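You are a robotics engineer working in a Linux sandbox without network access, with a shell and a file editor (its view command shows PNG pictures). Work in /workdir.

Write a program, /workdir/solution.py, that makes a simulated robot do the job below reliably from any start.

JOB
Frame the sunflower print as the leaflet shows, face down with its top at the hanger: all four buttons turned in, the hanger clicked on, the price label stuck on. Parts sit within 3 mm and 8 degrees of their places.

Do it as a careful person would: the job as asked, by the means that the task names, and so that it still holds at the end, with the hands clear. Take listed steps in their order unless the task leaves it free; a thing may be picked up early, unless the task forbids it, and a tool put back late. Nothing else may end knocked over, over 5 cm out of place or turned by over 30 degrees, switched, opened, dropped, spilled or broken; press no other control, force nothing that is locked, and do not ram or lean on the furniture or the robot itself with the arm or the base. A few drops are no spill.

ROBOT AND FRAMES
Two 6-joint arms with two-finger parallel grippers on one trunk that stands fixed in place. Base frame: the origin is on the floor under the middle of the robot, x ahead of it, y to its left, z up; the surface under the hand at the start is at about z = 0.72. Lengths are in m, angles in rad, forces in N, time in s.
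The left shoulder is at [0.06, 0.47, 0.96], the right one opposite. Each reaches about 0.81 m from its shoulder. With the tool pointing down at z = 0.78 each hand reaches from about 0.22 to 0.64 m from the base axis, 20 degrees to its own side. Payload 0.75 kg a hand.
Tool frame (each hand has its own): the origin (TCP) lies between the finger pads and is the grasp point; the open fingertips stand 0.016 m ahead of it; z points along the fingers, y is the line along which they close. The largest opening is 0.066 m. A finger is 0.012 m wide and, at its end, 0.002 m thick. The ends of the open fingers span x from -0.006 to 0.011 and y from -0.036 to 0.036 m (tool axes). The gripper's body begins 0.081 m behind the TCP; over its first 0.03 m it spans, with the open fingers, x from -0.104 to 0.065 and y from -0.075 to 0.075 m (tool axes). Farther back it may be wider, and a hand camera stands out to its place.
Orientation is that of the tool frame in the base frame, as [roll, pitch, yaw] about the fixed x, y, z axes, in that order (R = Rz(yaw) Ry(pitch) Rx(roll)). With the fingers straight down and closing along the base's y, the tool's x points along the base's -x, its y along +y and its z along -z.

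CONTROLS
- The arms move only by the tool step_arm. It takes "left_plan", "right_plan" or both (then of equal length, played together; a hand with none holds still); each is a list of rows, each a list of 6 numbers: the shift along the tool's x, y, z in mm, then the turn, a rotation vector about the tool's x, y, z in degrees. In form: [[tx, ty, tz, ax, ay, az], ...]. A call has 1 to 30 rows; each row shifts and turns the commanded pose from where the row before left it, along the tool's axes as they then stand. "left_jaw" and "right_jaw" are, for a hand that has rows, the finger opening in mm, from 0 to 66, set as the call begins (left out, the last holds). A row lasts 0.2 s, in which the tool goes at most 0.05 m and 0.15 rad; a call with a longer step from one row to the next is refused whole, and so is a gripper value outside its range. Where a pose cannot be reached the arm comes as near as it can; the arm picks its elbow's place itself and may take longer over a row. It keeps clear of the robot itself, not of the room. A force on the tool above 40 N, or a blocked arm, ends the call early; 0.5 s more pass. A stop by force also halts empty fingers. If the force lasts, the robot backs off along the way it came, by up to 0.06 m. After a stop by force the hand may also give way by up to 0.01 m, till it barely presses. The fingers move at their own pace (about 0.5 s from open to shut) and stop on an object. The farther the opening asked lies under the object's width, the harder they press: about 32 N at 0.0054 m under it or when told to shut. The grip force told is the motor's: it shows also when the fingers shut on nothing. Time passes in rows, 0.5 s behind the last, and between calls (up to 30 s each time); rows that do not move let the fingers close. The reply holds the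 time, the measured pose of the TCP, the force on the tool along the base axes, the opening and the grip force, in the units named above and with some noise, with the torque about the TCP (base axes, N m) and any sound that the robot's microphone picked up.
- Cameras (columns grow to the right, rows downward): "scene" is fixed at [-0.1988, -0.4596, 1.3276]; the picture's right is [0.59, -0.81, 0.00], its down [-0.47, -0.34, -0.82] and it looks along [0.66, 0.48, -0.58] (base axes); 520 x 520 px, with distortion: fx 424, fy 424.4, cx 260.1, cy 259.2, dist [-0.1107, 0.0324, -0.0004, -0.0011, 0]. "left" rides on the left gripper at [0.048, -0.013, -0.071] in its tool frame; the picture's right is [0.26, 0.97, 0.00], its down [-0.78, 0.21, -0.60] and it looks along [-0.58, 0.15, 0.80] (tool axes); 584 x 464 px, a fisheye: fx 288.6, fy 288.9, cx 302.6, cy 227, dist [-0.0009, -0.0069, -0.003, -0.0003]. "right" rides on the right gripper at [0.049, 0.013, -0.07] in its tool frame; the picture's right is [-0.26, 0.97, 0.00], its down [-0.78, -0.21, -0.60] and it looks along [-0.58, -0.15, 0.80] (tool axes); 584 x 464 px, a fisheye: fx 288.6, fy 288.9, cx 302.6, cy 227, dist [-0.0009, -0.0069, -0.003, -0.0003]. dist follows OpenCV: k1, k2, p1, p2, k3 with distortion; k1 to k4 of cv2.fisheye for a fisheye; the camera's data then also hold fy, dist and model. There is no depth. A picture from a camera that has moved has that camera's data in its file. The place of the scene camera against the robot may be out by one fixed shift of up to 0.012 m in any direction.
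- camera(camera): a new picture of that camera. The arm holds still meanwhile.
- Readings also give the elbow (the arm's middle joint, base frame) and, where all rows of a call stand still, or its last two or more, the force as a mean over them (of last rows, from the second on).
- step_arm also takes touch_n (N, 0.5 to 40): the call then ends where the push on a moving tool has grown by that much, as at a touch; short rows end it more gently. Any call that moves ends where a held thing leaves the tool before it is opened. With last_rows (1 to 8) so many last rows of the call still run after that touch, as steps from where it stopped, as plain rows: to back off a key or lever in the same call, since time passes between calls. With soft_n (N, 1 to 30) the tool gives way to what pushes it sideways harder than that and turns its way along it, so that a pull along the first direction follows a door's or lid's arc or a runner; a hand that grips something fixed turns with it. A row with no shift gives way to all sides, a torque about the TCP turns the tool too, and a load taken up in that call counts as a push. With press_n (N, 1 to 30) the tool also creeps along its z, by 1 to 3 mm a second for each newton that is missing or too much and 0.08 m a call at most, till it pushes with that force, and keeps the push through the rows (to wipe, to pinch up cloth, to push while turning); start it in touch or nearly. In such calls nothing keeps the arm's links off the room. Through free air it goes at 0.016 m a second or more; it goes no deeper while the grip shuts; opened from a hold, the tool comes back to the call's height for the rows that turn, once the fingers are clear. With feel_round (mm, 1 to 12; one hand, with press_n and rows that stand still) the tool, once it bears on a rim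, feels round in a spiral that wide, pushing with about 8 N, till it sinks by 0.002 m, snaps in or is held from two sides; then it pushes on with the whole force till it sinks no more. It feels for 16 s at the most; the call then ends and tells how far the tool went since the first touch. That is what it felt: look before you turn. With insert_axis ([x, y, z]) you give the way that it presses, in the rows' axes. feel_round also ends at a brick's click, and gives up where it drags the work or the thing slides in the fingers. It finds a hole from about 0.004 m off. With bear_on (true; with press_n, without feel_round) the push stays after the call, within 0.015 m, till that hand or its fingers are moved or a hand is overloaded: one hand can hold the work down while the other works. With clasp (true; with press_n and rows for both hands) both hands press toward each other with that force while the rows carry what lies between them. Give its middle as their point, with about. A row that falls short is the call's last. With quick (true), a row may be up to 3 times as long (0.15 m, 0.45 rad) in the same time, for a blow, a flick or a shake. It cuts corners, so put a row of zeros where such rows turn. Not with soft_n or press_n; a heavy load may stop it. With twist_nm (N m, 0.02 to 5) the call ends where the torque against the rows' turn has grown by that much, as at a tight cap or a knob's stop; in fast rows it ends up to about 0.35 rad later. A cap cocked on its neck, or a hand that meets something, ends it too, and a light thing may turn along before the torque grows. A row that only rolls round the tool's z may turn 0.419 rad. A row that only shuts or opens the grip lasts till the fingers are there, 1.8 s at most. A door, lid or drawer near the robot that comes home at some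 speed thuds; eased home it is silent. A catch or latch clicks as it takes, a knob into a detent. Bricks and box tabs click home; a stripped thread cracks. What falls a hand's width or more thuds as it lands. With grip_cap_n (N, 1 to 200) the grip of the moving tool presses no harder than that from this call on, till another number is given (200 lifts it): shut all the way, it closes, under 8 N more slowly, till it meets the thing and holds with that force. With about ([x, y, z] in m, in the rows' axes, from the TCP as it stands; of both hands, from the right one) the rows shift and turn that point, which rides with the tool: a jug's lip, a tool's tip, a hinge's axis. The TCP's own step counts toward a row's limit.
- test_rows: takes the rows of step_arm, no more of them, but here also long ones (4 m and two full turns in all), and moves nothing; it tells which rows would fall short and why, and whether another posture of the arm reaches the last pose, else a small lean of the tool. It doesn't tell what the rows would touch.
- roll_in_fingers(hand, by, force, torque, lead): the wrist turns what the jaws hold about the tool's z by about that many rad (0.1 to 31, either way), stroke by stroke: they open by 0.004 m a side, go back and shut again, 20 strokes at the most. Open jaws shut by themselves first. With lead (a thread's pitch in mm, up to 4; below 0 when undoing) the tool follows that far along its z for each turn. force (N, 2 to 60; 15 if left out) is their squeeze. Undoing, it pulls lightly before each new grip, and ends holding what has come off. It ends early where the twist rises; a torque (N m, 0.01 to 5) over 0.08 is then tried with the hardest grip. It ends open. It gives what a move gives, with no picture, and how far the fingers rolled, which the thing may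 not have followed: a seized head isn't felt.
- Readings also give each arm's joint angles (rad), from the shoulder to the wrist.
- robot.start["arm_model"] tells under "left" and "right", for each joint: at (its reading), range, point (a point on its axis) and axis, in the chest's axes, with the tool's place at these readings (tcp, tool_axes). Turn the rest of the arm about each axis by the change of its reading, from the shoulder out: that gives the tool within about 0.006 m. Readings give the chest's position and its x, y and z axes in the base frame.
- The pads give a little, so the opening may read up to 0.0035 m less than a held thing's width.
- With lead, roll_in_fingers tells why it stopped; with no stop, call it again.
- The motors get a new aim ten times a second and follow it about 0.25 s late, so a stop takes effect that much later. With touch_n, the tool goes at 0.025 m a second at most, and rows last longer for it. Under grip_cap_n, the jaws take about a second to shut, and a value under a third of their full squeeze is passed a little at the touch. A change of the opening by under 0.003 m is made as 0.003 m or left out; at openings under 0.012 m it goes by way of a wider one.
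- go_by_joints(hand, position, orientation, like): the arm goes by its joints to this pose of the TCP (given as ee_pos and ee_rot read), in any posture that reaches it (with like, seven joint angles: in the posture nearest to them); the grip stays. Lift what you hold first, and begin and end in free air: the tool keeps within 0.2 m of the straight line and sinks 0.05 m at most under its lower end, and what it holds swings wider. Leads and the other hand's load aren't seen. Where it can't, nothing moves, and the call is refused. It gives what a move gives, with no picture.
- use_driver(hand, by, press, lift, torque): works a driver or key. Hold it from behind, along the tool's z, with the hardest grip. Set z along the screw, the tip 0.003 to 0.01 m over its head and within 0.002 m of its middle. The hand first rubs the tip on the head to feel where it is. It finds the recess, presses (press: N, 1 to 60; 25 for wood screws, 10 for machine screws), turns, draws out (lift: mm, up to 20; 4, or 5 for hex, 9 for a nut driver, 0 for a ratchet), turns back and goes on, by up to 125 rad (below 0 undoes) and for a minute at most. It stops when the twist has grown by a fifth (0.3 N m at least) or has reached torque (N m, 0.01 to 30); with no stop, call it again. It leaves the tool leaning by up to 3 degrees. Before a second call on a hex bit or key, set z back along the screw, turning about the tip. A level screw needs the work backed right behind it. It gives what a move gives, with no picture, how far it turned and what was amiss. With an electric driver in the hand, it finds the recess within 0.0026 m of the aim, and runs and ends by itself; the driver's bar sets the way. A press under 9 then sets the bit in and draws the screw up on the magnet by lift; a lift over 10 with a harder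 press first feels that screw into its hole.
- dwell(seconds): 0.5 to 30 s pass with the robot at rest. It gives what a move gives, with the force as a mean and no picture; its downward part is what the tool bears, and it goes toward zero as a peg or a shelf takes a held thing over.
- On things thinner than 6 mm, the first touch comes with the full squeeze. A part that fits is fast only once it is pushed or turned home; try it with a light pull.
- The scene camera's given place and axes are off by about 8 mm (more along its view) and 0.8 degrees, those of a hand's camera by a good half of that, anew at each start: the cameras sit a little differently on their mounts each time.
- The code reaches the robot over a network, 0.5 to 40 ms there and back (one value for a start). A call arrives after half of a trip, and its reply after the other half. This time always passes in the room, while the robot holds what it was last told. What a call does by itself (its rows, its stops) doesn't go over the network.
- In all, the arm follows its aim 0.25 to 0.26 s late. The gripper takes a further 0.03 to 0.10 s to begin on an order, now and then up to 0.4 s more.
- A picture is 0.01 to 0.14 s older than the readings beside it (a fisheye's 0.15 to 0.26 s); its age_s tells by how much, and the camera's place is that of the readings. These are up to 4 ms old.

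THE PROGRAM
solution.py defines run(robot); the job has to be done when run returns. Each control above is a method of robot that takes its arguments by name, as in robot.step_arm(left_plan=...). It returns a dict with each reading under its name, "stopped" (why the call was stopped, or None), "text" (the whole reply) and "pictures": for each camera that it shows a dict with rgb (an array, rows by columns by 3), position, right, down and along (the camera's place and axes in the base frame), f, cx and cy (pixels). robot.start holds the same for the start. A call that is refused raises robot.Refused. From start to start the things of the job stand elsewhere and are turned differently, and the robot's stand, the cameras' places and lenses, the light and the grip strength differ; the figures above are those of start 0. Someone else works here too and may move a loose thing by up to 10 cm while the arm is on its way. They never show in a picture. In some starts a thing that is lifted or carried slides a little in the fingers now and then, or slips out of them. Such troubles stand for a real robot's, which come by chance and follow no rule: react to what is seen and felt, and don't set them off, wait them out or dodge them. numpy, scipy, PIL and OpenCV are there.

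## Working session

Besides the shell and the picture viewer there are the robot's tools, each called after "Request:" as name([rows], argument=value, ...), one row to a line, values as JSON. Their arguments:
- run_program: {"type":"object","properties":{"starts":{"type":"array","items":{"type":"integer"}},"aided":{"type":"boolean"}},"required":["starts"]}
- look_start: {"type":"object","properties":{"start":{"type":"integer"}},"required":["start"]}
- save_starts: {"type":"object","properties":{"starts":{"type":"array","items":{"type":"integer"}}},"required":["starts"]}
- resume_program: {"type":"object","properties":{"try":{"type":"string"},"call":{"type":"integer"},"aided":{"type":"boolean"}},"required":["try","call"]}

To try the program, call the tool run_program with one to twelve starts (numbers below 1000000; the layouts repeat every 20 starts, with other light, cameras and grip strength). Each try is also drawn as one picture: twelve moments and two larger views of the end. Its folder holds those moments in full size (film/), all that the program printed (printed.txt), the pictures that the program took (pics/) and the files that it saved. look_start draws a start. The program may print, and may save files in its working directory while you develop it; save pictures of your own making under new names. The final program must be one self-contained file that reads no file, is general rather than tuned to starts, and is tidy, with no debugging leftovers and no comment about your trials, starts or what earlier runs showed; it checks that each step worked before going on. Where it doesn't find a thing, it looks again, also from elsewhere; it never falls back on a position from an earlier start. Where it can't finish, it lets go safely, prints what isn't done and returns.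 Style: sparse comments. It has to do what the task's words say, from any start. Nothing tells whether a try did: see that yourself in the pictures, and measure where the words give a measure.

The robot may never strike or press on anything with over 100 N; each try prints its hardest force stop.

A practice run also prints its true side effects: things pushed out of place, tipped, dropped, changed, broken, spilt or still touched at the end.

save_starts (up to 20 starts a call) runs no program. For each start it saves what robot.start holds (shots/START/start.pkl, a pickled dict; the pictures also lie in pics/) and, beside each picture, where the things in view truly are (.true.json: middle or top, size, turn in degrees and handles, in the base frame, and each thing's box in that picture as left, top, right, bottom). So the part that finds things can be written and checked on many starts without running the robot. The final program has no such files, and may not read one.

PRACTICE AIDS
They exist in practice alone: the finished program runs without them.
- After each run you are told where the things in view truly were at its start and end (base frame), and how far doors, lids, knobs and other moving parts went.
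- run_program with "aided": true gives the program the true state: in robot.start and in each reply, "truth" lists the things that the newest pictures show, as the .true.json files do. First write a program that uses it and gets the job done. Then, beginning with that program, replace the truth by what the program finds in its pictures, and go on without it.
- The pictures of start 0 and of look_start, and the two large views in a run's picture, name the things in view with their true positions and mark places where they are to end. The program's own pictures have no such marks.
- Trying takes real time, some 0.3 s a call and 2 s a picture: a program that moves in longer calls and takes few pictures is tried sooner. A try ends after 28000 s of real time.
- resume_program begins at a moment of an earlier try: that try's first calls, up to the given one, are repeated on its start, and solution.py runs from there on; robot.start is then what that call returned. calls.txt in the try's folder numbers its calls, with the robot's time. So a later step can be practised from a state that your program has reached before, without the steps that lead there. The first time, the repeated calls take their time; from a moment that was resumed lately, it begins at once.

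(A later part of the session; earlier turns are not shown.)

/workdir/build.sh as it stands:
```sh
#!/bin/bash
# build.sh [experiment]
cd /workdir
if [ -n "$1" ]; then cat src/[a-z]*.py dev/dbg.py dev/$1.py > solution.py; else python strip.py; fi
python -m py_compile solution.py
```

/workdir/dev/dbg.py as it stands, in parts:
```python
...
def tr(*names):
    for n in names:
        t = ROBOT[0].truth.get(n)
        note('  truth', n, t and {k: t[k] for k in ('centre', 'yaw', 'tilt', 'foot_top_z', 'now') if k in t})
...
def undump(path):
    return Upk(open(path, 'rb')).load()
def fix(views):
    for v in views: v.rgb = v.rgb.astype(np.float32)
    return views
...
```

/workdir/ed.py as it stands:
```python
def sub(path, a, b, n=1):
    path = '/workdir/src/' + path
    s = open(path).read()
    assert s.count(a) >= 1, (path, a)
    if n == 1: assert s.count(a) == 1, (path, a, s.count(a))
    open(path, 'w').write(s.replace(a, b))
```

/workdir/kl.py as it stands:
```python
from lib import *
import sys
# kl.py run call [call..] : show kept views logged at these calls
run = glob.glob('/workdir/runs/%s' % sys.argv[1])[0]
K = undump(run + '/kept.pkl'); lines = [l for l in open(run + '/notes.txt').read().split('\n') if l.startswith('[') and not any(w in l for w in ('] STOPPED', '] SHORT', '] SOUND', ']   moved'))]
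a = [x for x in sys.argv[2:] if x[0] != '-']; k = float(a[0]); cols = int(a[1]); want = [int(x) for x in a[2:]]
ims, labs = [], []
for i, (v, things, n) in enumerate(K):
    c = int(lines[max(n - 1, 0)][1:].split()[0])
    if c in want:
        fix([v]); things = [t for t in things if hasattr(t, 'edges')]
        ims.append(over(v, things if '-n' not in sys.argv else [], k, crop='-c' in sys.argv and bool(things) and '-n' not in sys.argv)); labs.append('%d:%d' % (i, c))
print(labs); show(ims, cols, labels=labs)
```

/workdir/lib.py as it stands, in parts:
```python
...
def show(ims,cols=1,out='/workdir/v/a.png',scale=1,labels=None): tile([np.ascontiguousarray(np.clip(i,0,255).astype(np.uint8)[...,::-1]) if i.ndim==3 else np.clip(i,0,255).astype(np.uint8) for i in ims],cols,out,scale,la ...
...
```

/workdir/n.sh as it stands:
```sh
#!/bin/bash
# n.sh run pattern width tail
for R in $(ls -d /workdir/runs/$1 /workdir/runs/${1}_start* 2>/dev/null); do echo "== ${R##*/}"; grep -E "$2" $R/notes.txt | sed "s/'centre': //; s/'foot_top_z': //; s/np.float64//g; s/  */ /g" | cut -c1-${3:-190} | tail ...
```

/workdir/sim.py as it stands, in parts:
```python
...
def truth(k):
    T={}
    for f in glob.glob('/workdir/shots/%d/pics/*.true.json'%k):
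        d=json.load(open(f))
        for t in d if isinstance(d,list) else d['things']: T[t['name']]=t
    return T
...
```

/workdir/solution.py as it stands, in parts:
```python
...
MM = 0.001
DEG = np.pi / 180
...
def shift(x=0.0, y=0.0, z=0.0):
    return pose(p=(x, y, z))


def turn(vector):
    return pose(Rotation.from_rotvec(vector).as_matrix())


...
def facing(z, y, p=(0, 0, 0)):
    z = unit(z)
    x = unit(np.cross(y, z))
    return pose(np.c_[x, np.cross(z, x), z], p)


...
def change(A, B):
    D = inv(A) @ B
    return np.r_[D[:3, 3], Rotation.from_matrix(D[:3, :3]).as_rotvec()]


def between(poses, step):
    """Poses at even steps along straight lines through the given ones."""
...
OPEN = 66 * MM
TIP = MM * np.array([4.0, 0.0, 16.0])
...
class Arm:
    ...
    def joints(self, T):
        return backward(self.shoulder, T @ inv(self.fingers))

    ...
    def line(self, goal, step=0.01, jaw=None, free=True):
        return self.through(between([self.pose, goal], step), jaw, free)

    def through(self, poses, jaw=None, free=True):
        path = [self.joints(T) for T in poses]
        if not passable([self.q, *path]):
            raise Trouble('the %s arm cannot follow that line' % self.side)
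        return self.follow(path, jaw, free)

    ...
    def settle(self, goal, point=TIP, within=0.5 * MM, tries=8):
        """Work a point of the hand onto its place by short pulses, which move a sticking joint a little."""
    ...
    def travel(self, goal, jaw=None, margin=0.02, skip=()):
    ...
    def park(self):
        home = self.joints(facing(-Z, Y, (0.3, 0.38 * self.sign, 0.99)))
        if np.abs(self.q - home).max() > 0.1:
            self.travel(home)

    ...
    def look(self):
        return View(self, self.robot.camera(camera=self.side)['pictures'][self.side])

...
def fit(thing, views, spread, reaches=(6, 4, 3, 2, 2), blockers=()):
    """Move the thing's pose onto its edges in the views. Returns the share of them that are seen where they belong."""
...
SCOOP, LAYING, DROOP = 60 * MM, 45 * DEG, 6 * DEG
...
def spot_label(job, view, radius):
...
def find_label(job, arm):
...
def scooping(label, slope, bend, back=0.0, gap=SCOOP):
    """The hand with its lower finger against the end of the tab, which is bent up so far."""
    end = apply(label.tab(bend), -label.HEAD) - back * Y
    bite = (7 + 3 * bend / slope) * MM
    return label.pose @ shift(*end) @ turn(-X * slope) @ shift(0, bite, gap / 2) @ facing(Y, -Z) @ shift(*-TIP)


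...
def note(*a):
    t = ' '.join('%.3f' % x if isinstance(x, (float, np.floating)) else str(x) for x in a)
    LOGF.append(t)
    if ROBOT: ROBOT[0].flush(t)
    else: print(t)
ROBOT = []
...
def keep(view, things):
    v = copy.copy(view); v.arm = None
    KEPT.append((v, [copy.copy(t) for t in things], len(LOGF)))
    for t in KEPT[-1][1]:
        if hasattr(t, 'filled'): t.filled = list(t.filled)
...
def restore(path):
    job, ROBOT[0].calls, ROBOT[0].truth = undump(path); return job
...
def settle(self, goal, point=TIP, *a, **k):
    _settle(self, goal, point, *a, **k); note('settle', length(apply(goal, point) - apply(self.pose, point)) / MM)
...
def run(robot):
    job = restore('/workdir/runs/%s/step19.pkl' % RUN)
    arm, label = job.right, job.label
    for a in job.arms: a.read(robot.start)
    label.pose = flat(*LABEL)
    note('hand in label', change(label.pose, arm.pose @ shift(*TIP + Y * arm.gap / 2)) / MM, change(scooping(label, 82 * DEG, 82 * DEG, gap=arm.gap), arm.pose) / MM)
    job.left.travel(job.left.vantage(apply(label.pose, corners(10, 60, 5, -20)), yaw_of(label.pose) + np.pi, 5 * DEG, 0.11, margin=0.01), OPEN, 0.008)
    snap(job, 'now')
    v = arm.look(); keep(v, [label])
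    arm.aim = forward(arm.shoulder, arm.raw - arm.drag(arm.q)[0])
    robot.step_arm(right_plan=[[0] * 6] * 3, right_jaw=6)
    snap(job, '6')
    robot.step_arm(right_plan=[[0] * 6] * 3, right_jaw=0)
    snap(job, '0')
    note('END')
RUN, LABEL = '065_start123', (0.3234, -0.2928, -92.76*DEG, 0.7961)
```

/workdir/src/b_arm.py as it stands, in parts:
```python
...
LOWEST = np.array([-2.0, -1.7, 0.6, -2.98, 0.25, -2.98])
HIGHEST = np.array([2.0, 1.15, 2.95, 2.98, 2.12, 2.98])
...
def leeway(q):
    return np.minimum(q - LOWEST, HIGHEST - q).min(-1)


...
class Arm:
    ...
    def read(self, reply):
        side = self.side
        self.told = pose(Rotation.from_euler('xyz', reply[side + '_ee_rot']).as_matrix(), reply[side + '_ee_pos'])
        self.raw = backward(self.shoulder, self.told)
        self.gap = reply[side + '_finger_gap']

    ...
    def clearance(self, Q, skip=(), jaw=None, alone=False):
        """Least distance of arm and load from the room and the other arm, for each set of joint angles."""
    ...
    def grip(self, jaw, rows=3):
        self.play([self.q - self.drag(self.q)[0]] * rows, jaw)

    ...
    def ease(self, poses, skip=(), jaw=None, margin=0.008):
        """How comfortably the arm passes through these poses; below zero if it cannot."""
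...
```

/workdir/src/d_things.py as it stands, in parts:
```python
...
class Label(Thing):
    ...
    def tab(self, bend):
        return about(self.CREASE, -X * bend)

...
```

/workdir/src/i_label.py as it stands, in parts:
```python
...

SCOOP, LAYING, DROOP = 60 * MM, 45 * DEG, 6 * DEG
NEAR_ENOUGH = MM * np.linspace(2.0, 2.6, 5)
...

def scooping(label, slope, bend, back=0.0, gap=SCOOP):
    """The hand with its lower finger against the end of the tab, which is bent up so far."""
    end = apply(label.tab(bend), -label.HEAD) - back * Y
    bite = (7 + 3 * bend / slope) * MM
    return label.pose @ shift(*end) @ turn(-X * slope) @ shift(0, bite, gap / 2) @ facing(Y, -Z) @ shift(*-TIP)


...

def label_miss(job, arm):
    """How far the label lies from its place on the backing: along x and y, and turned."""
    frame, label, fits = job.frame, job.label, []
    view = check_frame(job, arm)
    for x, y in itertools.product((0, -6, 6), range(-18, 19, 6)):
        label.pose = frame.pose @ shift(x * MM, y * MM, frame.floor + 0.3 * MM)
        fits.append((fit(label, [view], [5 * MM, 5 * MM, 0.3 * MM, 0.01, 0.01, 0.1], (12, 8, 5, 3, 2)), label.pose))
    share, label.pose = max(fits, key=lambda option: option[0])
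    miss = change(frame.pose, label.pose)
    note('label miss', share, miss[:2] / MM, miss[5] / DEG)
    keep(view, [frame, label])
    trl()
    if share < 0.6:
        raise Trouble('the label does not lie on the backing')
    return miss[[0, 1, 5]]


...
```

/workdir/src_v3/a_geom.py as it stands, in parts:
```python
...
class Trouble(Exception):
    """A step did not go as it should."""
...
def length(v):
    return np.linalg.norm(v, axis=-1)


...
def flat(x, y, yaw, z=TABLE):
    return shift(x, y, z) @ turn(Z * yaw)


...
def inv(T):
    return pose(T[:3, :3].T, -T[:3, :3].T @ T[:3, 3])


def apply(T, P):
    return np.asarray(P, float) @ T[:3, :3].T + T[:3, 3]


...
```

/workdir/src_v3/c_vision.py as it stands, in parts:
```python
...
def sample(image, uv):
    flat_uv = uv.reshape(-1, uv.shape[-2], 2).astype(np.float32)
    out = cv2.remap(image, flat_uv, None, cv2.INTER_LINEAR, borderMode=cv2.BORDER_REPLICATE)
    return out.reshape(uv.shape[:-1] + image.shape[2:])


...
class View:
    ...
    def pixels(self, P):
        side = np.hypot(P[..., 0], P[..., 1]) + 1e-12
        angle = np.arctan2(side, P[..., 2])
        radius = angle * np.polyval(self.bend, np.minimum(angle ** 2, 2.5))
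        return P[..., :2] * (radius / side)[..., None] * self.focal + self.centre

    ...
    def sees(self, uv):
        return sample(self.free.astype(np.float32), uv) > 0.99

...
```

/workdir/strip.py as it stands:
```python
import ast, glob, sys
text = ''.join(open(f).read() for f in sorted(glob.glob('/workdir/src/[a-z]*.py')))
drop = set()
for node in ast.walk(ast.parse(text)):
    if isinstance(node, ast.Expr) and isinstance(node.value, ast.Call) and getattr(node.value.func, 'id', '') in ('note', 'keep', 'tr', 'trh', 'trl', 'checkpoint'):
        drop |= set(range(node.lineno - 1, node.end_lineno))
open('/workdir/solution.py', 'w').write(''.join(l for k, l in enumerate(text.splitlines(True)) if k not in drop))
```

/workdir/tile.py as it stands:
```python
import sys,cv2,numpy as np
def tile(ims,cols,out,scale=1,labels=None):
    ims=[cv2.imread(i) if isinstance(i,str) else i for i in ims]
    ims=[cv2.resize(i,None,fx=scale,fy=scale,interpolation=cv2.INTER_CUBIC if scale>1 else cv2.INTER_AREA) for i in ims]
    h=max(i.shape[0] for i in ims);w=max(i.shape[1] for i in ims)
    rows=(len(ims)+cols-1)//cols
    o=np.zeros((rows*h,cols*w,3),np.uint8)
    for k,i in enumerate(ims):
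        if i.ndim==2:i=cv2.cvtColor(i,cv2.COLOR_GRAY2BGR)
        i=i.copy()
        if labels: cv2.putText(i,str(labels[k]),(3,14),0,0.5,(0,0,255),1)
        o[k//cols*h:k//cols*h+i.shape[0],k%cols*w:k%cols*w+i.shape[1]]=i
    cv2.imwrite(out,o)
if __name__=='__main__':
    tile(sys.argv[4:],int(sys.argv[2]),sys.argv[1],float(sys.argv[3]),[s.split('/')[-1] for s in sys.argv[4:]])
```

View /workdir/v/a.png

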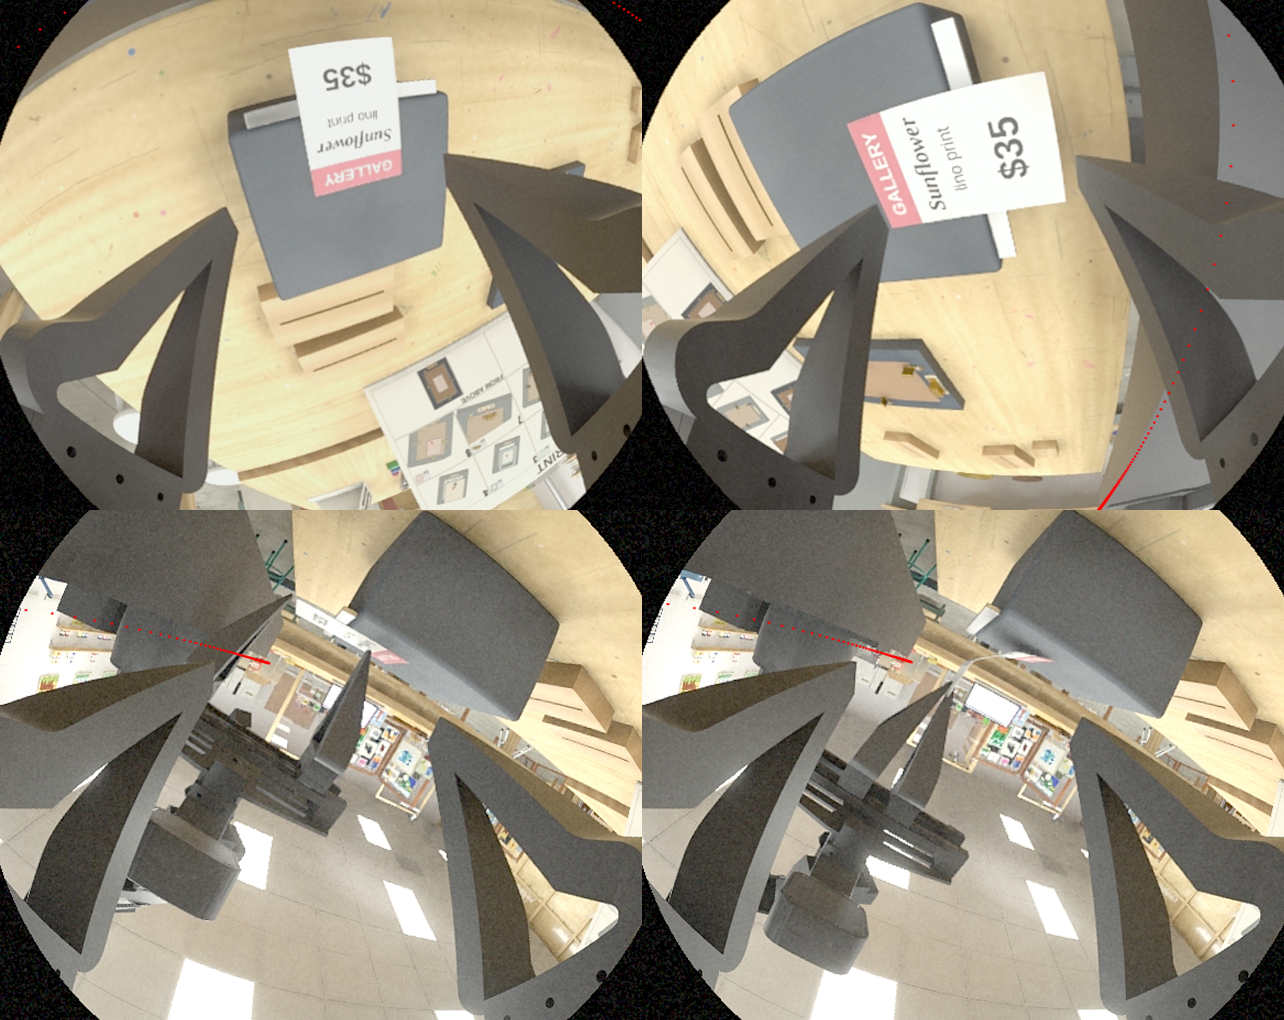

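```bash
cd /workdir && rm -f v/a.png; cat > t49.py <<'E'
from lib import *
xs=np.arange(0.13,0.2,0.001); zs=np.arange(0.78,0.87,0.001); ys=np.arange(-0.5,0.5,0.01)
G=np.stack(np.broadcast_arrays(xs[:,None,None],ys[None,None,:],zs[None,:,None]),-1)
out=[]
for run in ['066_start126','067_start123','065_start126','065_start120','065_start121','065_start124']:
    K=undump('/workdir/runs/%s/kept.pkl'%run); S=np.zeros((len(xs),len(zs))); N=S.copy()
    for v,t,n in K:
        fix([v])
        g=cv2.GaussianBlur(np.sqrt(np.maximum(v.rgb.mean(2),0)),(0,0),1.2); m=np.minimum(np.hypot(cv2.Sobel(g,-1,1,0),cv2.Sobel(g,-1,0,1)),1.5)
        P=G.reshape(len(xs),-1,3); C=apply(inv(v.pose),P); uv=v.pixels(C)
        ok=v.sees(uv)&(C[...,2]>0.2*length(C))&(length(C)<0.4)
        S+=(sample(m.astype(np.float32),uv)*ok).reshape(len(xs),len(zs),-1).sum(2); N+=ok.reshape(len(xs),len(zs),-1).sum(2)
    M=S/np.maximum(N,10); i,j=np.unravel_index(M.argmax(),M.shape); print(run,xs[i],zs[j],M.max(),N[i,j])
    out.append(cv2.resize((255*(M-M.min())/np.ptp(M)).T[::-1],None,fx=5,fy=5))
show(out,3)
E
python t49.py
```

```text
066_start126 0.19200000000000006 0.78 1.4189238729447942 329.0
067_start123 0.14500000000000002 0.8410000000000001 1.4994387193159624 11.0
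065_start126 0.17900000000000005 0.8340000000000001 1.3979116275875323 477.0
065_start120 0.17600000000000005 0.8330000000000001 1.2369359476899724 379.0
065_start121 0.17400000000000004 0.8340000000000001 1.4613400456683883 366.0
065_start124 0.17500000000000004 0.8360000000000001 1.3671945391349423 412.0
```

View /workdir/v/a.png

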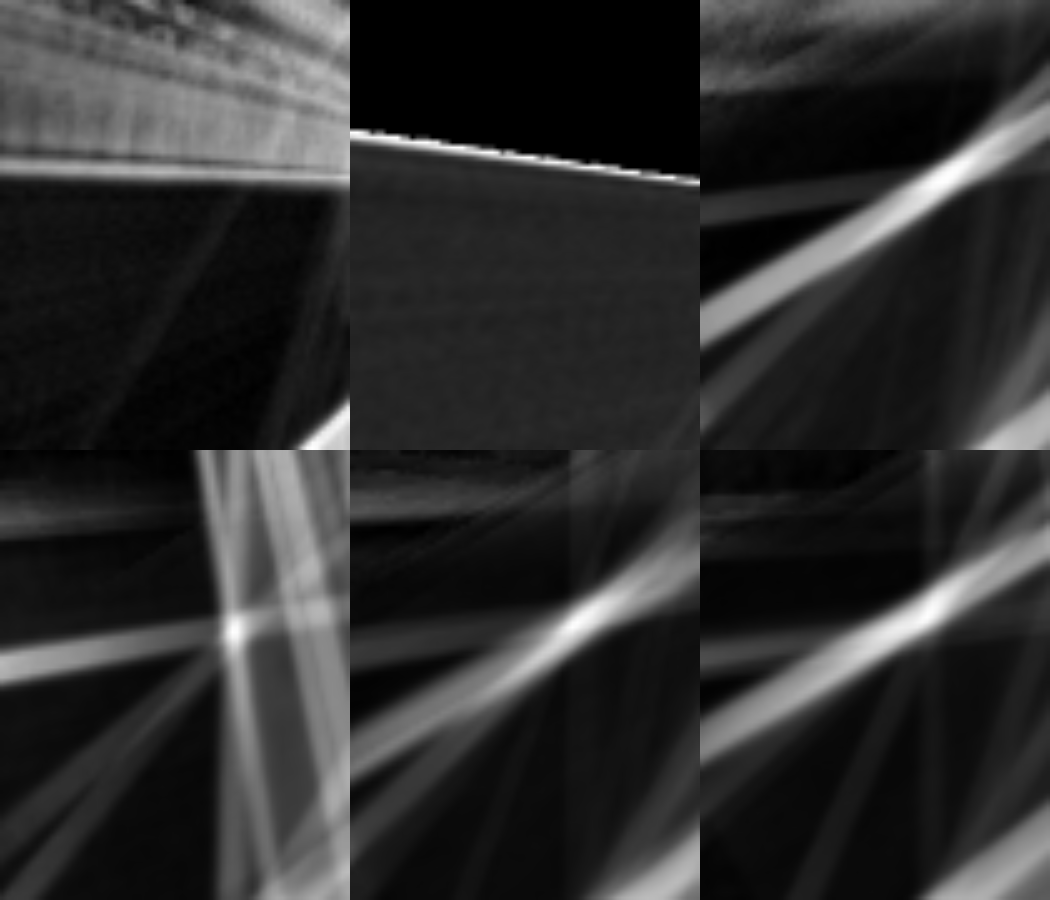

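```bash
cd /workdir && cat > dev/sc3.py <<'E'
def finger_at(label, slope, y, z, gap=OPEN):
    return label.pose @ shift(0, y * MM, z * MM) @ shift(*-label.HEAD) @ turn(-X * slope) @ shift(z=gap / 2) @ facing(Y, -Z) @ shift(*-TIP)
def new_path(label, slope):
    depth = min(14, 66 * np.cos(slope) - 2.5)
    window = (depth - 1) * (1 / np.tan(slope) + 0.17)
    y0 = depth / np.tan(slope) - 0.4 * window
    y1 = y0 + 0.17 * (depth - 1)
    end = 25 - 14 * np.cos(slope) - 3, 14 * np.sin(slope)
    pts = [(y0, -depth), (y1, -1), (y1 + 1.3, 5), (y1 + 4, 9.5), (y1 + 9, 12), end]
    return [finger_at(label, slope, *p) for p in pts]
def state(tag):
    t = ROBOT[0].truth['price label']; return '%s %s top %.3f tilt %s' % (tag, t['centre'][:2], t['foot_top_z'][1], t['tilt'])
@experiment
def run(robot):
    job = restore('/workdir/runs/%s/step19.pkl' % RUN)
    arm, label = job.right, job.label
    arm.other.park()
    find_label(job, arm)
    for kind, s, off in TRIALS:
        slope = s * DEG
        jaw = SCOOP if kind == 'old' else OPEN
        arm.travel(arm.joints(shift(z=0.03) @ scooping(label, slope, 0, 6 * MM, jaw)), jaw, 0.008)
        if not spot_label(job, arm.look(), 0.015): break
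        home = np.array(ROBOT[0].truth['price label']['centre'])
        label.pose = label.pose @ shift(y=off * MM)
        if kind == 'old':
            start = scooping(label, slope, 0, 6 * MM)
            way = [scooping(label, slope, 0, back * MM) for back in (4, 2, 0, -1)] + [scooping(label, slope, bend, -MM) for bend in np.linspace(0, slope, 14)]
            arm.line(start, 0.005)
        else:
            pts = new_path(label, slope); start = pts[0]; way = between(pts, 0.002)
            arm.through(between([arm.pose, label.pose @ shift(y=-0.004) @ inv(label.pose) @ start, start], 0.005))
        arm.settle(start, TIP + Y * jaw / 2, MM)
        a = state('start')
        arm.through(way, free=False)
        b = state('up')
        arm.through(way[::-1] + [start], free=False)
        c = state('down')
        arm.line(shift(z=0.03) @ label.pose @ shift(y=-0.008) @ inv(label.pose) @ start, 0.005) if kind == 'old' else arm.through(between([arm.pose, label.pose @ shift(y=-0.008) @ inv(label.pose) @ start, shift(z=0.03) @ label.pose @ shift(y=-0.008) @ inv(label.pose) @ start], 0.005))
        note('TRIAL', kind, s, off, a, '|', b, '|', c)
        if length(home - ROBOT[0].truth['price label']['centre']) > 0.004: break
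    note('END')
E
./build.sh sc3; echo "RUN, TRIALS = '065_start123', [('new', s, o) for o in (-4,-3,-2,-1,0,1,2,3,4) for s in (66,74,80)]" >> solution.py
```

```text
(no output)
```

Request:
resume_program(try="065_start123", call=394, aided=true)

```text
start 123: the program ran to its end; ended at 1344 s after 257 calls; force stops 0; side effects: none; picture: runs/068_start123/film.png
truly, at the start (base frame, m): picture frame middle [0.437, 0.022, 0.728], turned -121.0 degrees; glass pane middle [0.461, 0.318, 0.802], turned -76.0 degrees; window mat middle [0.485, -0.331, 0.802], turned -99.0 degrees; sunflower print middle [0.61, 0.33, 0.802], turned -85.0 degrees; backing board middle [0.601, -0.265, 0.802], turned -89.0 degrees; price label middle [0.316, -0.295, 0.795], turned -93.0 degrees; picture hanger middle [0.308, 0.197, 0.725], turned -143.0 degrees; label feeder middle [0.361, -0.297, 0.757], turned -93.0 degrees; top turn button middle [0.337, 0.023, 0.741], turned to 0.0 degrees (shut 0.0, open 90.0); right turn button middle [0.404, -0.028, 0.741], turned to 0.0 degrees (shut 0.0, open 90.0); left turn button middle [0.47, 0.073, 0.741], turned to 0.0 degrees (shut 0.0, open 90.0); sheet holder middle [0.483, -0.331, 0.731], turned -99.0 degrees; hanger block middle [0.34, 0.29, 0.729], turned -90.0 degrees; sheet holder middle [0.601, -0.265, 0.731], turned -89.0 degrees; sheet holder middle [0.462, 0.318, 0.731], turned -76.0 degrees; framing leaflet middle [0.763, -0.096, 0.853], turned -93.0 degrees
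truly, at the end (base frame, m): picture frame middle [0.476, -0.011, 0.728], turned -91.0 degrees; glass pane middle [0.476, -0.011, 0.726], turned -91.0 degrees; window mat middle [0.476, -0.011, 0.729], turned -91.0 degrees; sunflower print middle [0.476, -0.01, 0.731], turned -91.0 degrees; backing board middle [0.476, -0.01, 0.733], turned -91.0 degrees; price label middle [0.317, -0.294, 0.795], turned -94.0 degrees; picture hanger middle [0.384, -0.009, 0.738], turned 89.0 degrees; label feeder middle [0.361, -0.297, 0.757], turned -93.0 degrees; sheet holder middle [0.482, -0.331, 0.731], turned -100.0 degrees; top turn button middle [0.399, -0.052, 0.741], turned to 90.0 degrees (shut 0.0, open 90.0); hanger block middle [0.34, 0.29, 0.729], turned -90.0 degrees; right turn button middle [0.463, -0.062, 0.741], turned to 90.0 degrees (shut 0.0, open 90.0); sheet holder middle [0.463, 0.318, 0.731], turned -75.0 degrees; sheet holder middle [0.6, -0.265, 0.731], turned -89.0 degrees; left turn button middle [0.489, 0.04, 0.741], turned to 90.0 degrees (shut 0.0, open 90.0); bottom turn button middle [0.552, -0.002, 0.741], turned to 90.0 degrees (shut 0.0, open 90.0)
truly, parts that move: top turn button turns from 0 (shut) to 90 (open) degrees: 0 at the start, 0 to 90 on the way, 90 at the end; right turn button turns from 0 (shut) to 90 (open) degrees: 0 at the start, 0 to 90 on the way, 90 at the end; left turn button turns from 0 (shut) to 90 (open) degrees: 0 at the start, 0 to 90 on the way, 90 at the end; bottom turn button turns from 0 (shut) to 90 (open) degrees: 90 at the start, 90 to 90 on the way, 90 at the end
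```

```bash
cd /workdir && ./n.sh 068_start123 'TRIAL|CRASH|STOP|SHORT' 220
```

```text
== 068_start123
[407 805s] TRIAL new 66 -4 start [0.316, -0.295] top 0.796 tilt 0 | up [0.319, -0.295] top 0.814 tilt 0 | down [0.316, -0.295] top 0.796 tilt 0
[420 829s] TRIAL new 74 -4 start [0.316, -0.295] top 0.796 tilt 0 | up [0.316, -0.295] top 0.796 tilt 0 | down [0.316, -0.295] top 0.796 tilt 0
[426 846s] TRIAL new 80 -4 start [0.316, -0.295] top 0.796 tilt 0 | up [0.316, -0.295] top 0.796 tilt 0 | down [0.316, -0.295] top 0.796 tilt 0
[437 869s] TRIAL new 66 -3 start [0.316, -0.295] top 0.796 tilt 0 | up [0.32, -0.295] top 0.815 tilt 0 | down [0.316, -0.295] top 0.796 tilt 0
[447 890s] TRIAL new 74 -3 start [0.316, -0.295] top 0.796 tilt 0 | up [0.321, -0.295] top 0.817 tilt 0 | down [0.316, -0.295] top 0.796 tilt 0
[453 908s] TRIAL new 80 -3 start [0.316, -0.295] top 0.796 tilt 0 | up [0.316, -0.295] top 0.796 tilt 0 | down [0.316, -0.295] top 0.796 tilt 0
[461 927s] TRIAL new 66 -2 start [0.316, -0.295] top 0.796 tilt 0 | up [0.321, -0.295] top 0.817 tilt 0 | down [0.316, -0.295] top 0.796 tilt 0
[475 953s] TRIAL new 74 -2 start [0.316, -0.295] top 0.796 tilt 0 | up [0.322, -0.295] top 0.818 tilt 0 | down [0.316, -0.295] top 0.796 tilt 0
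[489 978s] TRIAL new 80 -2 start [0.316, -0.295] top 0.796 tilt 0 | up [0.316, -0.295] top 0.796 tilt 0 | down [0.316, -0.295] top 0.796 tilt 0
[501 1001s] TRIAL new 66 -1 start [0.316, -0.295] top 0.796 tilt 0 | up [0.321, -0.295] top 0.817 tilt 0 | down [0.316, -0.295] top 0.796 tilt 0
[509 1020s] TRIAL new 74 -1 start [0.316, -0.295] top 0.796 tilt 0 | up [0.322, -0.295] top 0.818 tilt 0 | down [0.316, -0.295] top 0.796 tilt 0
[515 1037s] TRIAL new 80 -1 start [0.316, -0.295] top 0.796 tilt 0 | up [0.323, -0.295] top 0.819 tilt 0 | down [0.316, -0.295] top 0.796 tilt 0
[529 1063s] TRIAL new 66 0 start [0.316, -0.295] top 0.796 tilt 0 | up [0.322, -0.295] top 0.818 tilt 0 | down [0.316, -0.295] top 0.796 tilt 0
[535 1080s] TRIAL new 74 0 start [0.316, -0.295] top 0.796 tilt 0 | up [0.322, -0.295] top 0.818 tilt 0 | down [0.316, -0.295] top 0.796 tilt 0
[541 1098s] TRIAL new 80 0 start [0.316, -0.295] top 0.796 tilt 0 | up [0.324, -0.295] top 0.820 tilt 0 | down [0.316, -0.295] top 0.796 tilt 0
[555 1123s] TRIAL new 66 1 start [0.316, -0.295] top 0.796 tilt 0 | up [0.322, -0.295] top 0.818 tilt 0 | down [0.316, -0.295] top 0.796 tilt 0
[562 1142s] TRIAL new 74 1 start [0.316, -0.295] top 0.796 tilt 0 | up [0.323, -0.295] top 0.819 tilt 0 | down [0.316, -0.295] top 0.796 tilt 0
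[568 1159s] TRIAL new 80 1 start [0.316, -0.295] top 0.796 tilt 0 | up [0.324, -0.295] top 0.820 tilt 0 | down [0.316, -0.295] top 0.796 tilt 0
[576 1178s] TRIAL new 66 2 start [0.316, -0.295] top 0.796 tilt 0 | up [0.322, -0.295] top 0.818 tilt 0 | down [0.316, -0.295] top 0.796 tilt 0
[584 1198s] TRIAL new 74 2 start [0.316, -0.295] top 0.796 tilt 0 | up [0.323, -0.295] top 0.819 tilt 0 | down [0.316, -0.295] top 0.796 tilt 0
[591 1216s] TRIAL new 80 2 start [0.316, -0.295] top 0.796 tilt 0 | up [0.325, -0.295] top 0.820 tilt 0 | down [0.316, -0.295] top 0.797 tilt 0
[605 1241s] TRIAL new 66 3 start [0.316, -0.295] top 0.796 tilt 1 | up [0.32, -0.295] top 0.825 tilt 26 | down [0.316, -0.295] top 0.796 tilt 0
[612 1260s] TRIAL new 74 3 start [0.316, -0.295] top 0.796 tilt 1 | up [0.322, -0.295] top 0.829 tilt 32 | down [0.316, -0.295] top 0.797 tilt 1
[622 1281s] TRIAL new 80 3 start [0.316, -0.295] top 0.797 tilt 1 | up [0.323, -0.295] top 0.831 tilt 35 | down [0.316, -0.295] top 0.801 tilt 1
[632 1302s] TRIAL new 66 4 start [0.316, -0.295] top 0.796 tilt 1 | up [0.321, -0.295] top 0.826 tilt 29 | down [0.316, -0.295] top 0.797 tilt 1
[639 1321s] TRIAL new 74 4 start [0.316, -0.295] top 0.797 tilt 2 | up [0.322, -0.295] top 0.829 tilt 31 | down [0.316, -0.295] top 0.796 tilt 1
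[651 1344s] TRIAL new 80 4 start [0.317, -0.294] top 0.797 tilt 0 | up [0.327, -0.295] top 0.820 tilt 0 | down [0.317, -0.294] top 0.798 tilt 0
```

```bash
cd /workdir && cp -r src src_v4 && python - <<'E'
from ed import sub
import re
s=open('/workdir/src/i_label.py').read()
a=s.index('def scooping('); b=s.index('def label_miss(')
new='''def scooping(label, slope, y, z, gap=OPEN):
    """The hand with its lower fingertip so many mm beyond and above the end of the flat tab."""
    tip = label.pose @ shift(0, y * MM, z * MM) @ shift(*-label.HEAD)
    return tip @ turn(-X * slope) @ shift(z=gap / 2) @ facing(Y, -Z) @ shift(*-TIP)


def scoop_way(label, slope, nearer=0.0):
    """The lower finger meets the tab's end while it rises, since a push along the label would tear it loose."""
    depth = min(14, OPEN / MM * np.cos(slope) - 2.5)
    first = nearer + depth / np.tan(slope) - 0.4 * (depth - 1) * (1 / np.tan(slope) + 0.17)
    level = first + 0.17 * (depth - 1)
    places = [(first - 4, 30 - depth), (first - 4, -depth), (first, -depth), (level, -1), (level + 1.3, 5),
              (level + 4, 9.5), (level + 9, 12), (21 - 15 * np.cos(slope), 15 * np.sin(slope))]
    return [scooping(label, slope, *place) for place in places]


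def take_label(job, arm):
    """Scoop the overhanging tab upright with the lower finger, pinch it and peel the label off."""
    label, slopes = job.label, np.arange(64, 81, 2) * DEG
    slope = next((slope for slope in slopes if arm.ease(scoop_way(label, slope), [job.feeder], OPEN, -3 * MM) > 0), slopes[-1])
    note('scoop', slope / DEG)
    for nearer in (0, 1.5, 3):
        arm.travel(arm.joints(scoop_way(label, slope)[0]), OPEN, 0.008, [job.feeder] if nearer else [])
        if not spot_label(job, arm.look(), 0.015):
            raise Trouble('the label is no longer where it was')
        _, beside, start, *rise = scoop_way(label, slope, nearer)
        arm.through(between([arm.pose, beside, start], 0.005))
        arm.settle(start, TIP + Y * OPEN / 2, MM)
        arm.through(between([start, *rise], 0.002), free=False)
        if tab_raised(label, arm.look()):
            break
    else:
        raise Trouble('the tab of the label did not rise')
    gaps = np.linspace(OPEN, 0, 7)
    for jaw, gap in zip(gaps, gaps[1:]):
        hold = scooping(label, slope, 24 - 15 * np.cos(slope), 15 * np.sin(slope), gap)
        arm.line(hold, jaw=jaw, free=False)
    arm.grip(0)
    arm.load, arm.source, label.held = (label, inv(hold) @ label.pose @ label.tab(slope + DROOP)), hold, True
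    arm.line(label.pose @ shift(0, 0.025, 0.075) @ inv(label.pose) @ hold, 0.005, free=False)
    note('label gap', arm.gap / MM)
    tr('price label')


'''
open('/workdir/src/i_label.py','w').write(s[:a]+new+s[b:])
sub('i_label.py','SCOOP, LAYING, DROOP = 60 * MM, 45 * DEG, 6 * DEG','LAYING, DROOP = 45 * DEG, 6 * DEG')
E
cat > t47.py <<'E'
from lib import *
import json
job,_,_=undump('/workdir/runs/065_start123/step19.pkl')
arm=job.right; label=job.label
for t in job.left.things: t.known=False
arm.offset[:]=0; arm.fingers=np.eye(4)
starts=json.load(open('/workdir/v/labels.json'))
for k in sorted(starts,key=int):
    x,y,yaw=starts[k]; row=[]
    for dx in (0,0.004,0.008):
        label.pose=flat(x+dx,y,yaw*DEG,0.7953)
        for slope in np.arange(64,84,2)*DEG:
            poses=scoop_way(label,slope)
            if arm.ease(poses,[],OPEN,-3*MM)>0: break
        Q=np.array([arm.joints(T) for T in poses]); room=arm.clearance(Q,[],OPEN,True)
        row.append('%2d (%.2f j%d %3d %3d)'%(round(slope/DEG),leeway(Q).min(),np.minimum(Q-LOWEST,HIGHEST-Q).min(0).argmin(),room.min()/MM,room[0]/MM))
    print('%2s'%k,starts[k],' '.join(row))
E
python t47.py; sed -n 140,175p src/f_sheets.py
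```

```text
 0 [0.278, -0.319, -69] 74 (0.01 j4   1  16) 74 (0.01 j4   5  16) 74 (0.01 j4   9  20)
 1 [0.26, -0.308, -59.0] 76 (0.02 j4  -2   7) 76 (0.02 j4   1  11) 76 (0.03 j4   1  15)
 2 [0.322, -0.341, -110.0] 64 (0.25 j4  18  28) 64 (0.25 j4  22  32) 64 (0.25 j4  23  36)
 3 [0.316, -0.295, -93.0] 64 (0.17 j4  14  28) 64 (0.17 j4  18  28) 64 (0.16 j4  22  32)
 4 [0.318, -0.276, -122.0] 64 (0.47 j4  20  29) 64 (0.47 j4  23  33) 64 (0.47 j4  23  37)
 5 [0.318, -0.303, -124.0] 64 (0.44 j4  21  30) 64 (0.44 j4  23  34) 64 (0.44 j4  24  38)
 6 [0.255, -0.284, -92.0] 82 (0.27 j4   0  15) 76 (0.21 j4  -2   6) 72 (0.19 j4  -2   9)
 7 [0.31, -0.364, -81.0] 74 (0.01 j4  20  35) 74 (0.02 j4  20  39) 74 (0.02 j4  24  39)
 8 [0.297, -0.316, -103.0] 64 (0.25 j4   3  19) 64 (0.24 j4   7  19) 64 (0.24 j4   8  21)
 9 [0.307, -0.269, -114.0] 64 (0.42 j4   8  24) 64 (0.42 j4   9  28) 64 (0.41 j4  13  28)
10 [0.284, -0.335, -74.0] 74 (0.01 j4   7  18) 74 (0.01 j4   9  22) 74 (0.01 j4   9  26)
11 [0.269, -0.266, -93.0] 72 (0.23 j4  -2  14) 70 (0.23 j4  -2  13) 66 (0.24 j4  -2  10)
12 [0.324, -0.27, -100.0] 64 (0.27 j4  20  30) 64 (0.27 j4  23  34) 64 (0.27 j4  23  38)
13 [0.297, -0.309, -60.0] 76 (0.05 j4  16  31) 74 (0.00 j4  19  29) 74 (0.00 j4  20  30)
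14 [0.35, -0.265, -121.0] 64 (0.48 j4  39  51) 64 (0.48 j4  43  53) 64 (0.48 j4  47  53)
15 [0.326, -0.27, -111.0] 64 (0.38 j4  23  33) 64 (0.38 j4  23  37) 64 (0.38 j4  24  38)
16 [0.294, -0.341, -66.0] 76 (0.03 j4  12  29) 76 (0.03 j4  16  31) 76 (0.03 j4  20  31)
17 [0.249, -0.332, -90.0] 82 (0.21 j4   0  11) 82 (0.21 j4   0  15) 78 (0.15 j4  -2   9)
18 [0.313, -0.345, -106.0] 64 (0.21 j4   9  28) 64 (0.21 j4  13  28) 64 (0.21 j4  17  28)
19 [0.264, -0.357, -92.0] 72 (0.08 j4  -2  10) 72 (0.08 j4  -2  14) 72 (0.07 j4  -1  15)
    trl(thing.name)
    keep(own, [frame, thing])
    keep(other, [frame, thing])
    if shares[0] < 0.4:
        frame.pose = before
        raise Trouble('the frame is no longer where it was')
    if shares[1] < 0.4:
        arm.load = arm.load if arm.gap > PINCHED else None
        raise Trouble('the %s is not seen in the hand' % thing.name)
    arm.load = (thing, inv(arm.pose) @ thing.pose)


def enter(job, arm, side):
    """Lower one far corner into the rebate, push it into the frame's corner, and bring the other one down."""
    frame, (sheet, _) = job.frame, arm.load
    depth = frame.TOP - frame.floor / MM
    sunk, roll = depth - 7, 0.11

    def hand(x, y, z, tilt=roll):
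        return frame.pose @ laying(frame, sheet, side, MM * np.array([x * side, y, z]), roll=tilt) @ inv(arm.load[1])

    corner = MM * np.array([51 * side, -76, 0])
    for height, within in ((depth + 3, 1.2), (max(sunk, 0) + 0.5, 0.8)):
        goal = hand(-4, -6, height)
        arm.line(goal, 0.004)
        arm.settle(goal, apply(arm.load[1], corner), within * MM)
        watch(job, arm, HELD)
    way = [hand(*step) for step in np.linspace((-4, -6, sunk, roll), (2, 1, sunk, roll), 6)[1:]]
    way += [hand(*step) for step in np.linspace((2, 1, sunk, roll), (4, 2, sunk, 0), 7)[1:]]
    way += [hand(*step) for step in np.linspace((4, 2, sunk, 0), (3.5, 3.5, min(sunk / 2, 0), 0), 3)[1:]]
    arm.through(way, free=False)
    watch(job, arm, HELD)
    edge = apply(inv(frame.pose) @ sheet.pose, corners(*sheet.SIZE, sheet.thickness / 2 / MM)[:2])
    note('entered', ((edge - Z * frame.floor) / MM).round(1).tolist())
    return edge[:, 2].max() < frame.floor + max(2.5, depth - 4) * MM
```

```bash
cd /workdir && python - <<'E'
from ed import sub
sub('i_label.py','''    places = [(first - 4, 30 - depth), (first - 4, -depth), (first, -depth), (level, -1), (level + 1.3, 5),
              (level + 4, 9.5), (level + 9, 12), (21 - 15 * np.cos(slope), 15 * np.sin(slope))]''','''    places = [(-3.5, 22), (-3.5, -3), (first, -depth), (level, -1), (level + 1.3, 5), (level + 4, 9.5), (level + 9, 12),
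              (21 - 15 * np.cos(slope), 15 * np.sin(slope))]''')
sub('i_label.py','''def take_label(job, arm):''','''def tab_raised(label, view):
    before = label.pose
    share = fit(label, [view], [2 * MM, 2 * MM, MM, 0.01, 0.01, 0.02], (6, 4, 3, 2))
    note('flat', share, change(before, label.pose) / MM)
    keep(view, [label])
    tr('price label')
    label.pose = before
    return share < 0.88


def take_label(job, arm):''')
sub('i_label.py','''OPEN, 0.008, [job.feeder] if nearer else [])''','''OPEN, 0.008)''')
E
cat > dev/sc4.py <<'E'
@experiment
def run(robot):
    job = restore('/workdir/runs/%s/step19.pkl' % RUN)
    arm, label = job.right, job.label
    arm.other.park()
    find_label(job, arm)
    for s, nearer in TRIALS:
        slope = s * DEG
        arm.travel(arm.joints(scoop_way(label, slope)[0]), OPEN, 0.008)
        if not spot_label(job, arm.look(), 0.015): break
        above, beside, start, *rise = scoop_way(label, slope, nearer)
        arm.through(between([arm.pose, beside, start], 0.005))
        arm.settle(start, TIP + Y * OPEN / 2, MM)
        arm.through(between([start, *rise], 0.002), free=False)
        note('TRIAL', s, nearer)
        tab_raised(label, arm.look())
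        arm.through(between([*rise[::-1], start, beside, above], 0.003), free=False)
    take_label(job, arm)
    note('END')
E
./build.sh sc4; echo "RUN, TRIALS = '065_start123', [(s, o) for o in (-7, 0) for s in (64,74,80)]" >> solution.py
```

```text
(no output)
```

Request:
resume_program(try="065_start123", call=394, aided=true)

```text
start 123: the program ran to its end; ended at 918 s after 65 calls; force stops 0; side effects: framing label is still touched; picture: runs/069_start123/film.png
truly, at the start (base frame, m): picture frame middle [0.437, 0.022, 0.728], turned -121.0 degrees; glass pane middle [0.461, 0.318, 0.802], turned -76.0 degrees; window mat middle [0.485, -0.331, 0.802], turned -99.0 degrees; sunflower print middle [0.61, 0.33, 0.802], turned -85.0 degrees; backing board middle [0.601, -0.265, 0.802], turned -89.0 degrees; price label middle [0.316, -0.295, 0.795], turned -93.0 degrees; picture hanger middle [0.308, 0.197, 0.725], turned -143.0 degrees; label feeder middle [0.361, -0.297, 0.757], turned -93.0 degrees; top turn button middle [0.337, 0.023, 0.741], turned to 0.0 degrees (shut 0.0, open 90.0); right turn button middle [0.404, -0.028, 0.741], turned to 0.0 degrees (shut 0.0, open 90.0); left turn button middle [0.47, 0.073, 0.741], turned to 0.0 degrees (shut 0.0, open 90.0); sheet holder middle [0.483, -0.331, 0.731], turned -99.0 degrees; hanger block middle [0.34, 0.29, 0.729], turned -90.0 degrees; sheet holder middle [0.601, -0.265, 0.731], turned -89.0 degrees; sheet holder middle [0.462, 0.318, 0.731], turned -76.0 degrees; framing leaflet middle [0.763, -0.096, 0.853], turned -93.0 degrees
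truly, at the end (base frame, m): picture frame middle [0.476, -0.011, 0.728], turned -91.0 degrees; backing board middle [0.476, -0.01, 0.733], turned -91.0 degrees; price label middle [0.329, -0.296, 0.857], turned -94.0 degrees; picture hanger middle [0.384, -0.009, 0.738], turned 89.0 degrees; label feeder middle [0.361, -0.297, 0.757], turned -93.0 degrees; sheet holder middle [0.482, -0.331, 0.731], turned -100.0 degrees; hanger block middle [0.34, 0.29, 0.729], turned -90.0 degrees; top turn button middle [0.399, -0.052, 0.741], turned to 90.0 degrees (shut 0.0, open 90.0); sheet holder middle [0.463, 0.318, 0.731], turned -75.0 degrees; right turn button middle [0.463, -0.062, 0.741], turned to 90.0 degrees (shut 0.0, open 90.0); sheet holder middle [0.6, -0.265, 0.731], turned -89.0 degrees; sheet holder middle [0.613, 0.33, 0.731], turned -85.0 degrees
truly, parts that move: top turn button turns from 0 (shut) to 90 (open) degrees: 0 at the start, 0 to 90 on the way, 90 at the end; right turn button turns from 0 (shut) to 90 (open) degrees: 0 at the start, 0 to 90 on the way, 90 at the end; left turn button turns from 0 (shut) to 90 (open) degrees: 0 at the start, 0 to 90 on the way, 90 at the end; bottom turn button turns from 0 (shut) to 90 (open) degrees: 90 at the start, 90 to 90 on the way, 90 at the end
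```

```bash
cd /workdir && R=$(ls runs | tail -1); ./n.sh $R 'TRIAL|CRASH|STOP|SHORT|flat|label|scoop' 220; rm -f v/a.png; python kl.py $R 1 4 $(grep '] flat' runs/$R/notes.txt | sed 's/^\[\([0-9]*\) .*/\1/') -c
```

```text
== 069_start123
[396 781s] label 0.849 1.000 [ 0.3229 -0.2922 0.7962] -92.694
[396 781s] truth price label {[0.316, -0.295, 0.795], 'yaw': -93.0, 'tilt': 0, [0.795, 0.796]}
[398 786s] label 0.888 1.000 [ 0.3242 -0.2928 0.7969] -92.885
[398 786s] truth price label {[0.316, -0.295, 0.795], 'yaw': -93.0, 'tilt': 0, [0.795, 0.796]}
[402 796s] TRIAL 64 -7
[403 796s] flat 1.000 [ 0.1862 -1.4361 -1.0314 -0.3781 1.5998 2.0095]
[403 796s] truth price label {[0.316, -0.295, 0.795], 'yaw': -93.0, 'tilt': 0, [0.795, 0.796]}
[406 805s] label 0.836 1.000 [ 0.3228 -0.2925 0.7959] -92.797
[406 805s] truth price label {[0.316, -0.295, 0.795], 'yaw': -93.0, 'tilt': 0, [0.795, 0.796]}
[408 813s] TRIAL 74 -7
[409 813s] flat 1.000 [0.2685 0.8811 0.0459 4.7887 4.4297 1.4622]
[409 813s] truth price label {[0.316, -0.295, 0.795], 'yaw': -93.0, 'tilt': 0, [0.795, 0.796]}
[413 822s] label 0.875 1.000 [ 0.3237 -0.293 0.796 ] -92.707
[413 822s] truth price label {[0.316, -0.295, 0.795], 'yaw': -93.0, 'tilt': 0, [0.795, 0.796]}
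[418 833s] TRIAL 80 -7
[419 833s] flat 0.977 [-0.0864 -0.3723 -0.1418 3.5855 7.2633 -1.53 ]
[419 833s] truth price label {[0.316, -0.295, 0.795], 'yaw': -93.0, 'tilt': 0, [0.795, 0.796]}
[422 842s] label 0.884 1.000 [ 0.3233 -0.2931 0.796 ] -92.801
[422 842s] truth price label {[0.316, -0.295, 0.795], 'yaw': -93.0, 'tilt': 0, [0.795, 0.796]}
[428 854s] TRIAL 64 0
[429 854s] flat 0.777 [-0.0027 -0.6732 0.0252 6.711 -2.3509 -1.8157]
[429 854s] truth price label {[0.32, -0.295, 0.805], 'yaw': -93.0, 'tilt': 0, [0.795, 0.815]}
[432 863s] label 0.865 1.000 [ 0.3231 -0.2927 0.7961] -92.722
[432 863s] truth price label {[0.316, -0.295, 0.795], 'yaw': -93.0, 'tilt': 0, [0.795, 0.796]}
[435 871s] moved price label [0.316, -0.295, 0.795] -93.0 -> [0.322, -0.295, 0.807] -93.0 tilt 0
[435 871s] TRIAL 74 0
[436 871s] flat 0.763 [ 0.5617 -0.2369 0.2791 5.2272 -2.5507 -3.4355]
[436 871s] truth price label {[0.322, -0.295, 0.807], 'yaw': -93.0, 'tilt': 0, [0.795, 0.818]}
[437 878s] moved price label [0.322, -0.295, 0.807] -93.0 -> [0.316, -0.295, 0.795] -93.0 tilt 0
[439 880s] label 0.867 1.000 [ 0.3232 -0.2926 0.7961] -92.823
[439 880s] truth price label {[0.316, -0.295, 0.795], 'yaw': -93.0, 'tilt': 0, [0.795, 0.796]}
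[441 887s] moved price label [0.316, -0.295, 0.795] -93.0 -> [0.324, -0.295, 0.807] -93.0 tilt 0
[441 887s] TRIAL 80 0
[442 887s] flat 0.742 [ 0.2572 -0.0829 0.1906 5.7686 -3.9094 -1.1699]
[442 887s] truth price label {[0.324, -0.295, 0.807], 'yaw': -93.0, 'tilt': 0, [0.795, 0.819]}
[443 893s] moved price label [0.324, -0.295, 0.807] -93.0 -> [0.316, -0.295, 0.795] -93.0 tilt 0
[443 893s] scoop 64.000
[445 896s] label 0.882 1.000 [ 0.324 -0.2921 0.7965] -92.739
[445 896s] truth price label {[0.316, -0.295, 0.795], 'yaw': -93.0, 'tilt': 0, [0.795, 0.796]}
[450 906s] moved price label [0.316, -0.295, 0.795] -93.0 -> [0.321, -0.295, 0.806] -93.0 tilt 0
[451 906s] flat 0.777 [ 0.7349 -1.0704 -0.1696 7.8568 -2.5961 -3.473 ]
[451 906s] truth price label {[0.321, -0.295, 0.806], 'yaw': -93.0, 'tilt': 0, [0.795, 0.816]}
[459 918s] moved price label [0.322, -0.295, 0.807] -93.0 -> [0.329, -0.296, 0.857] -94.0 tilt 66
[459 918s] label gap 0.000
[459 918s] truth price label {[0.329, -0.296, 0.857], 'yaw': -94.0, 'tilt': 66, [0.823, 0.891]}
['2:403', '4:409', '6:419', '8:429', '10:436', '12:442', '14:451']
```

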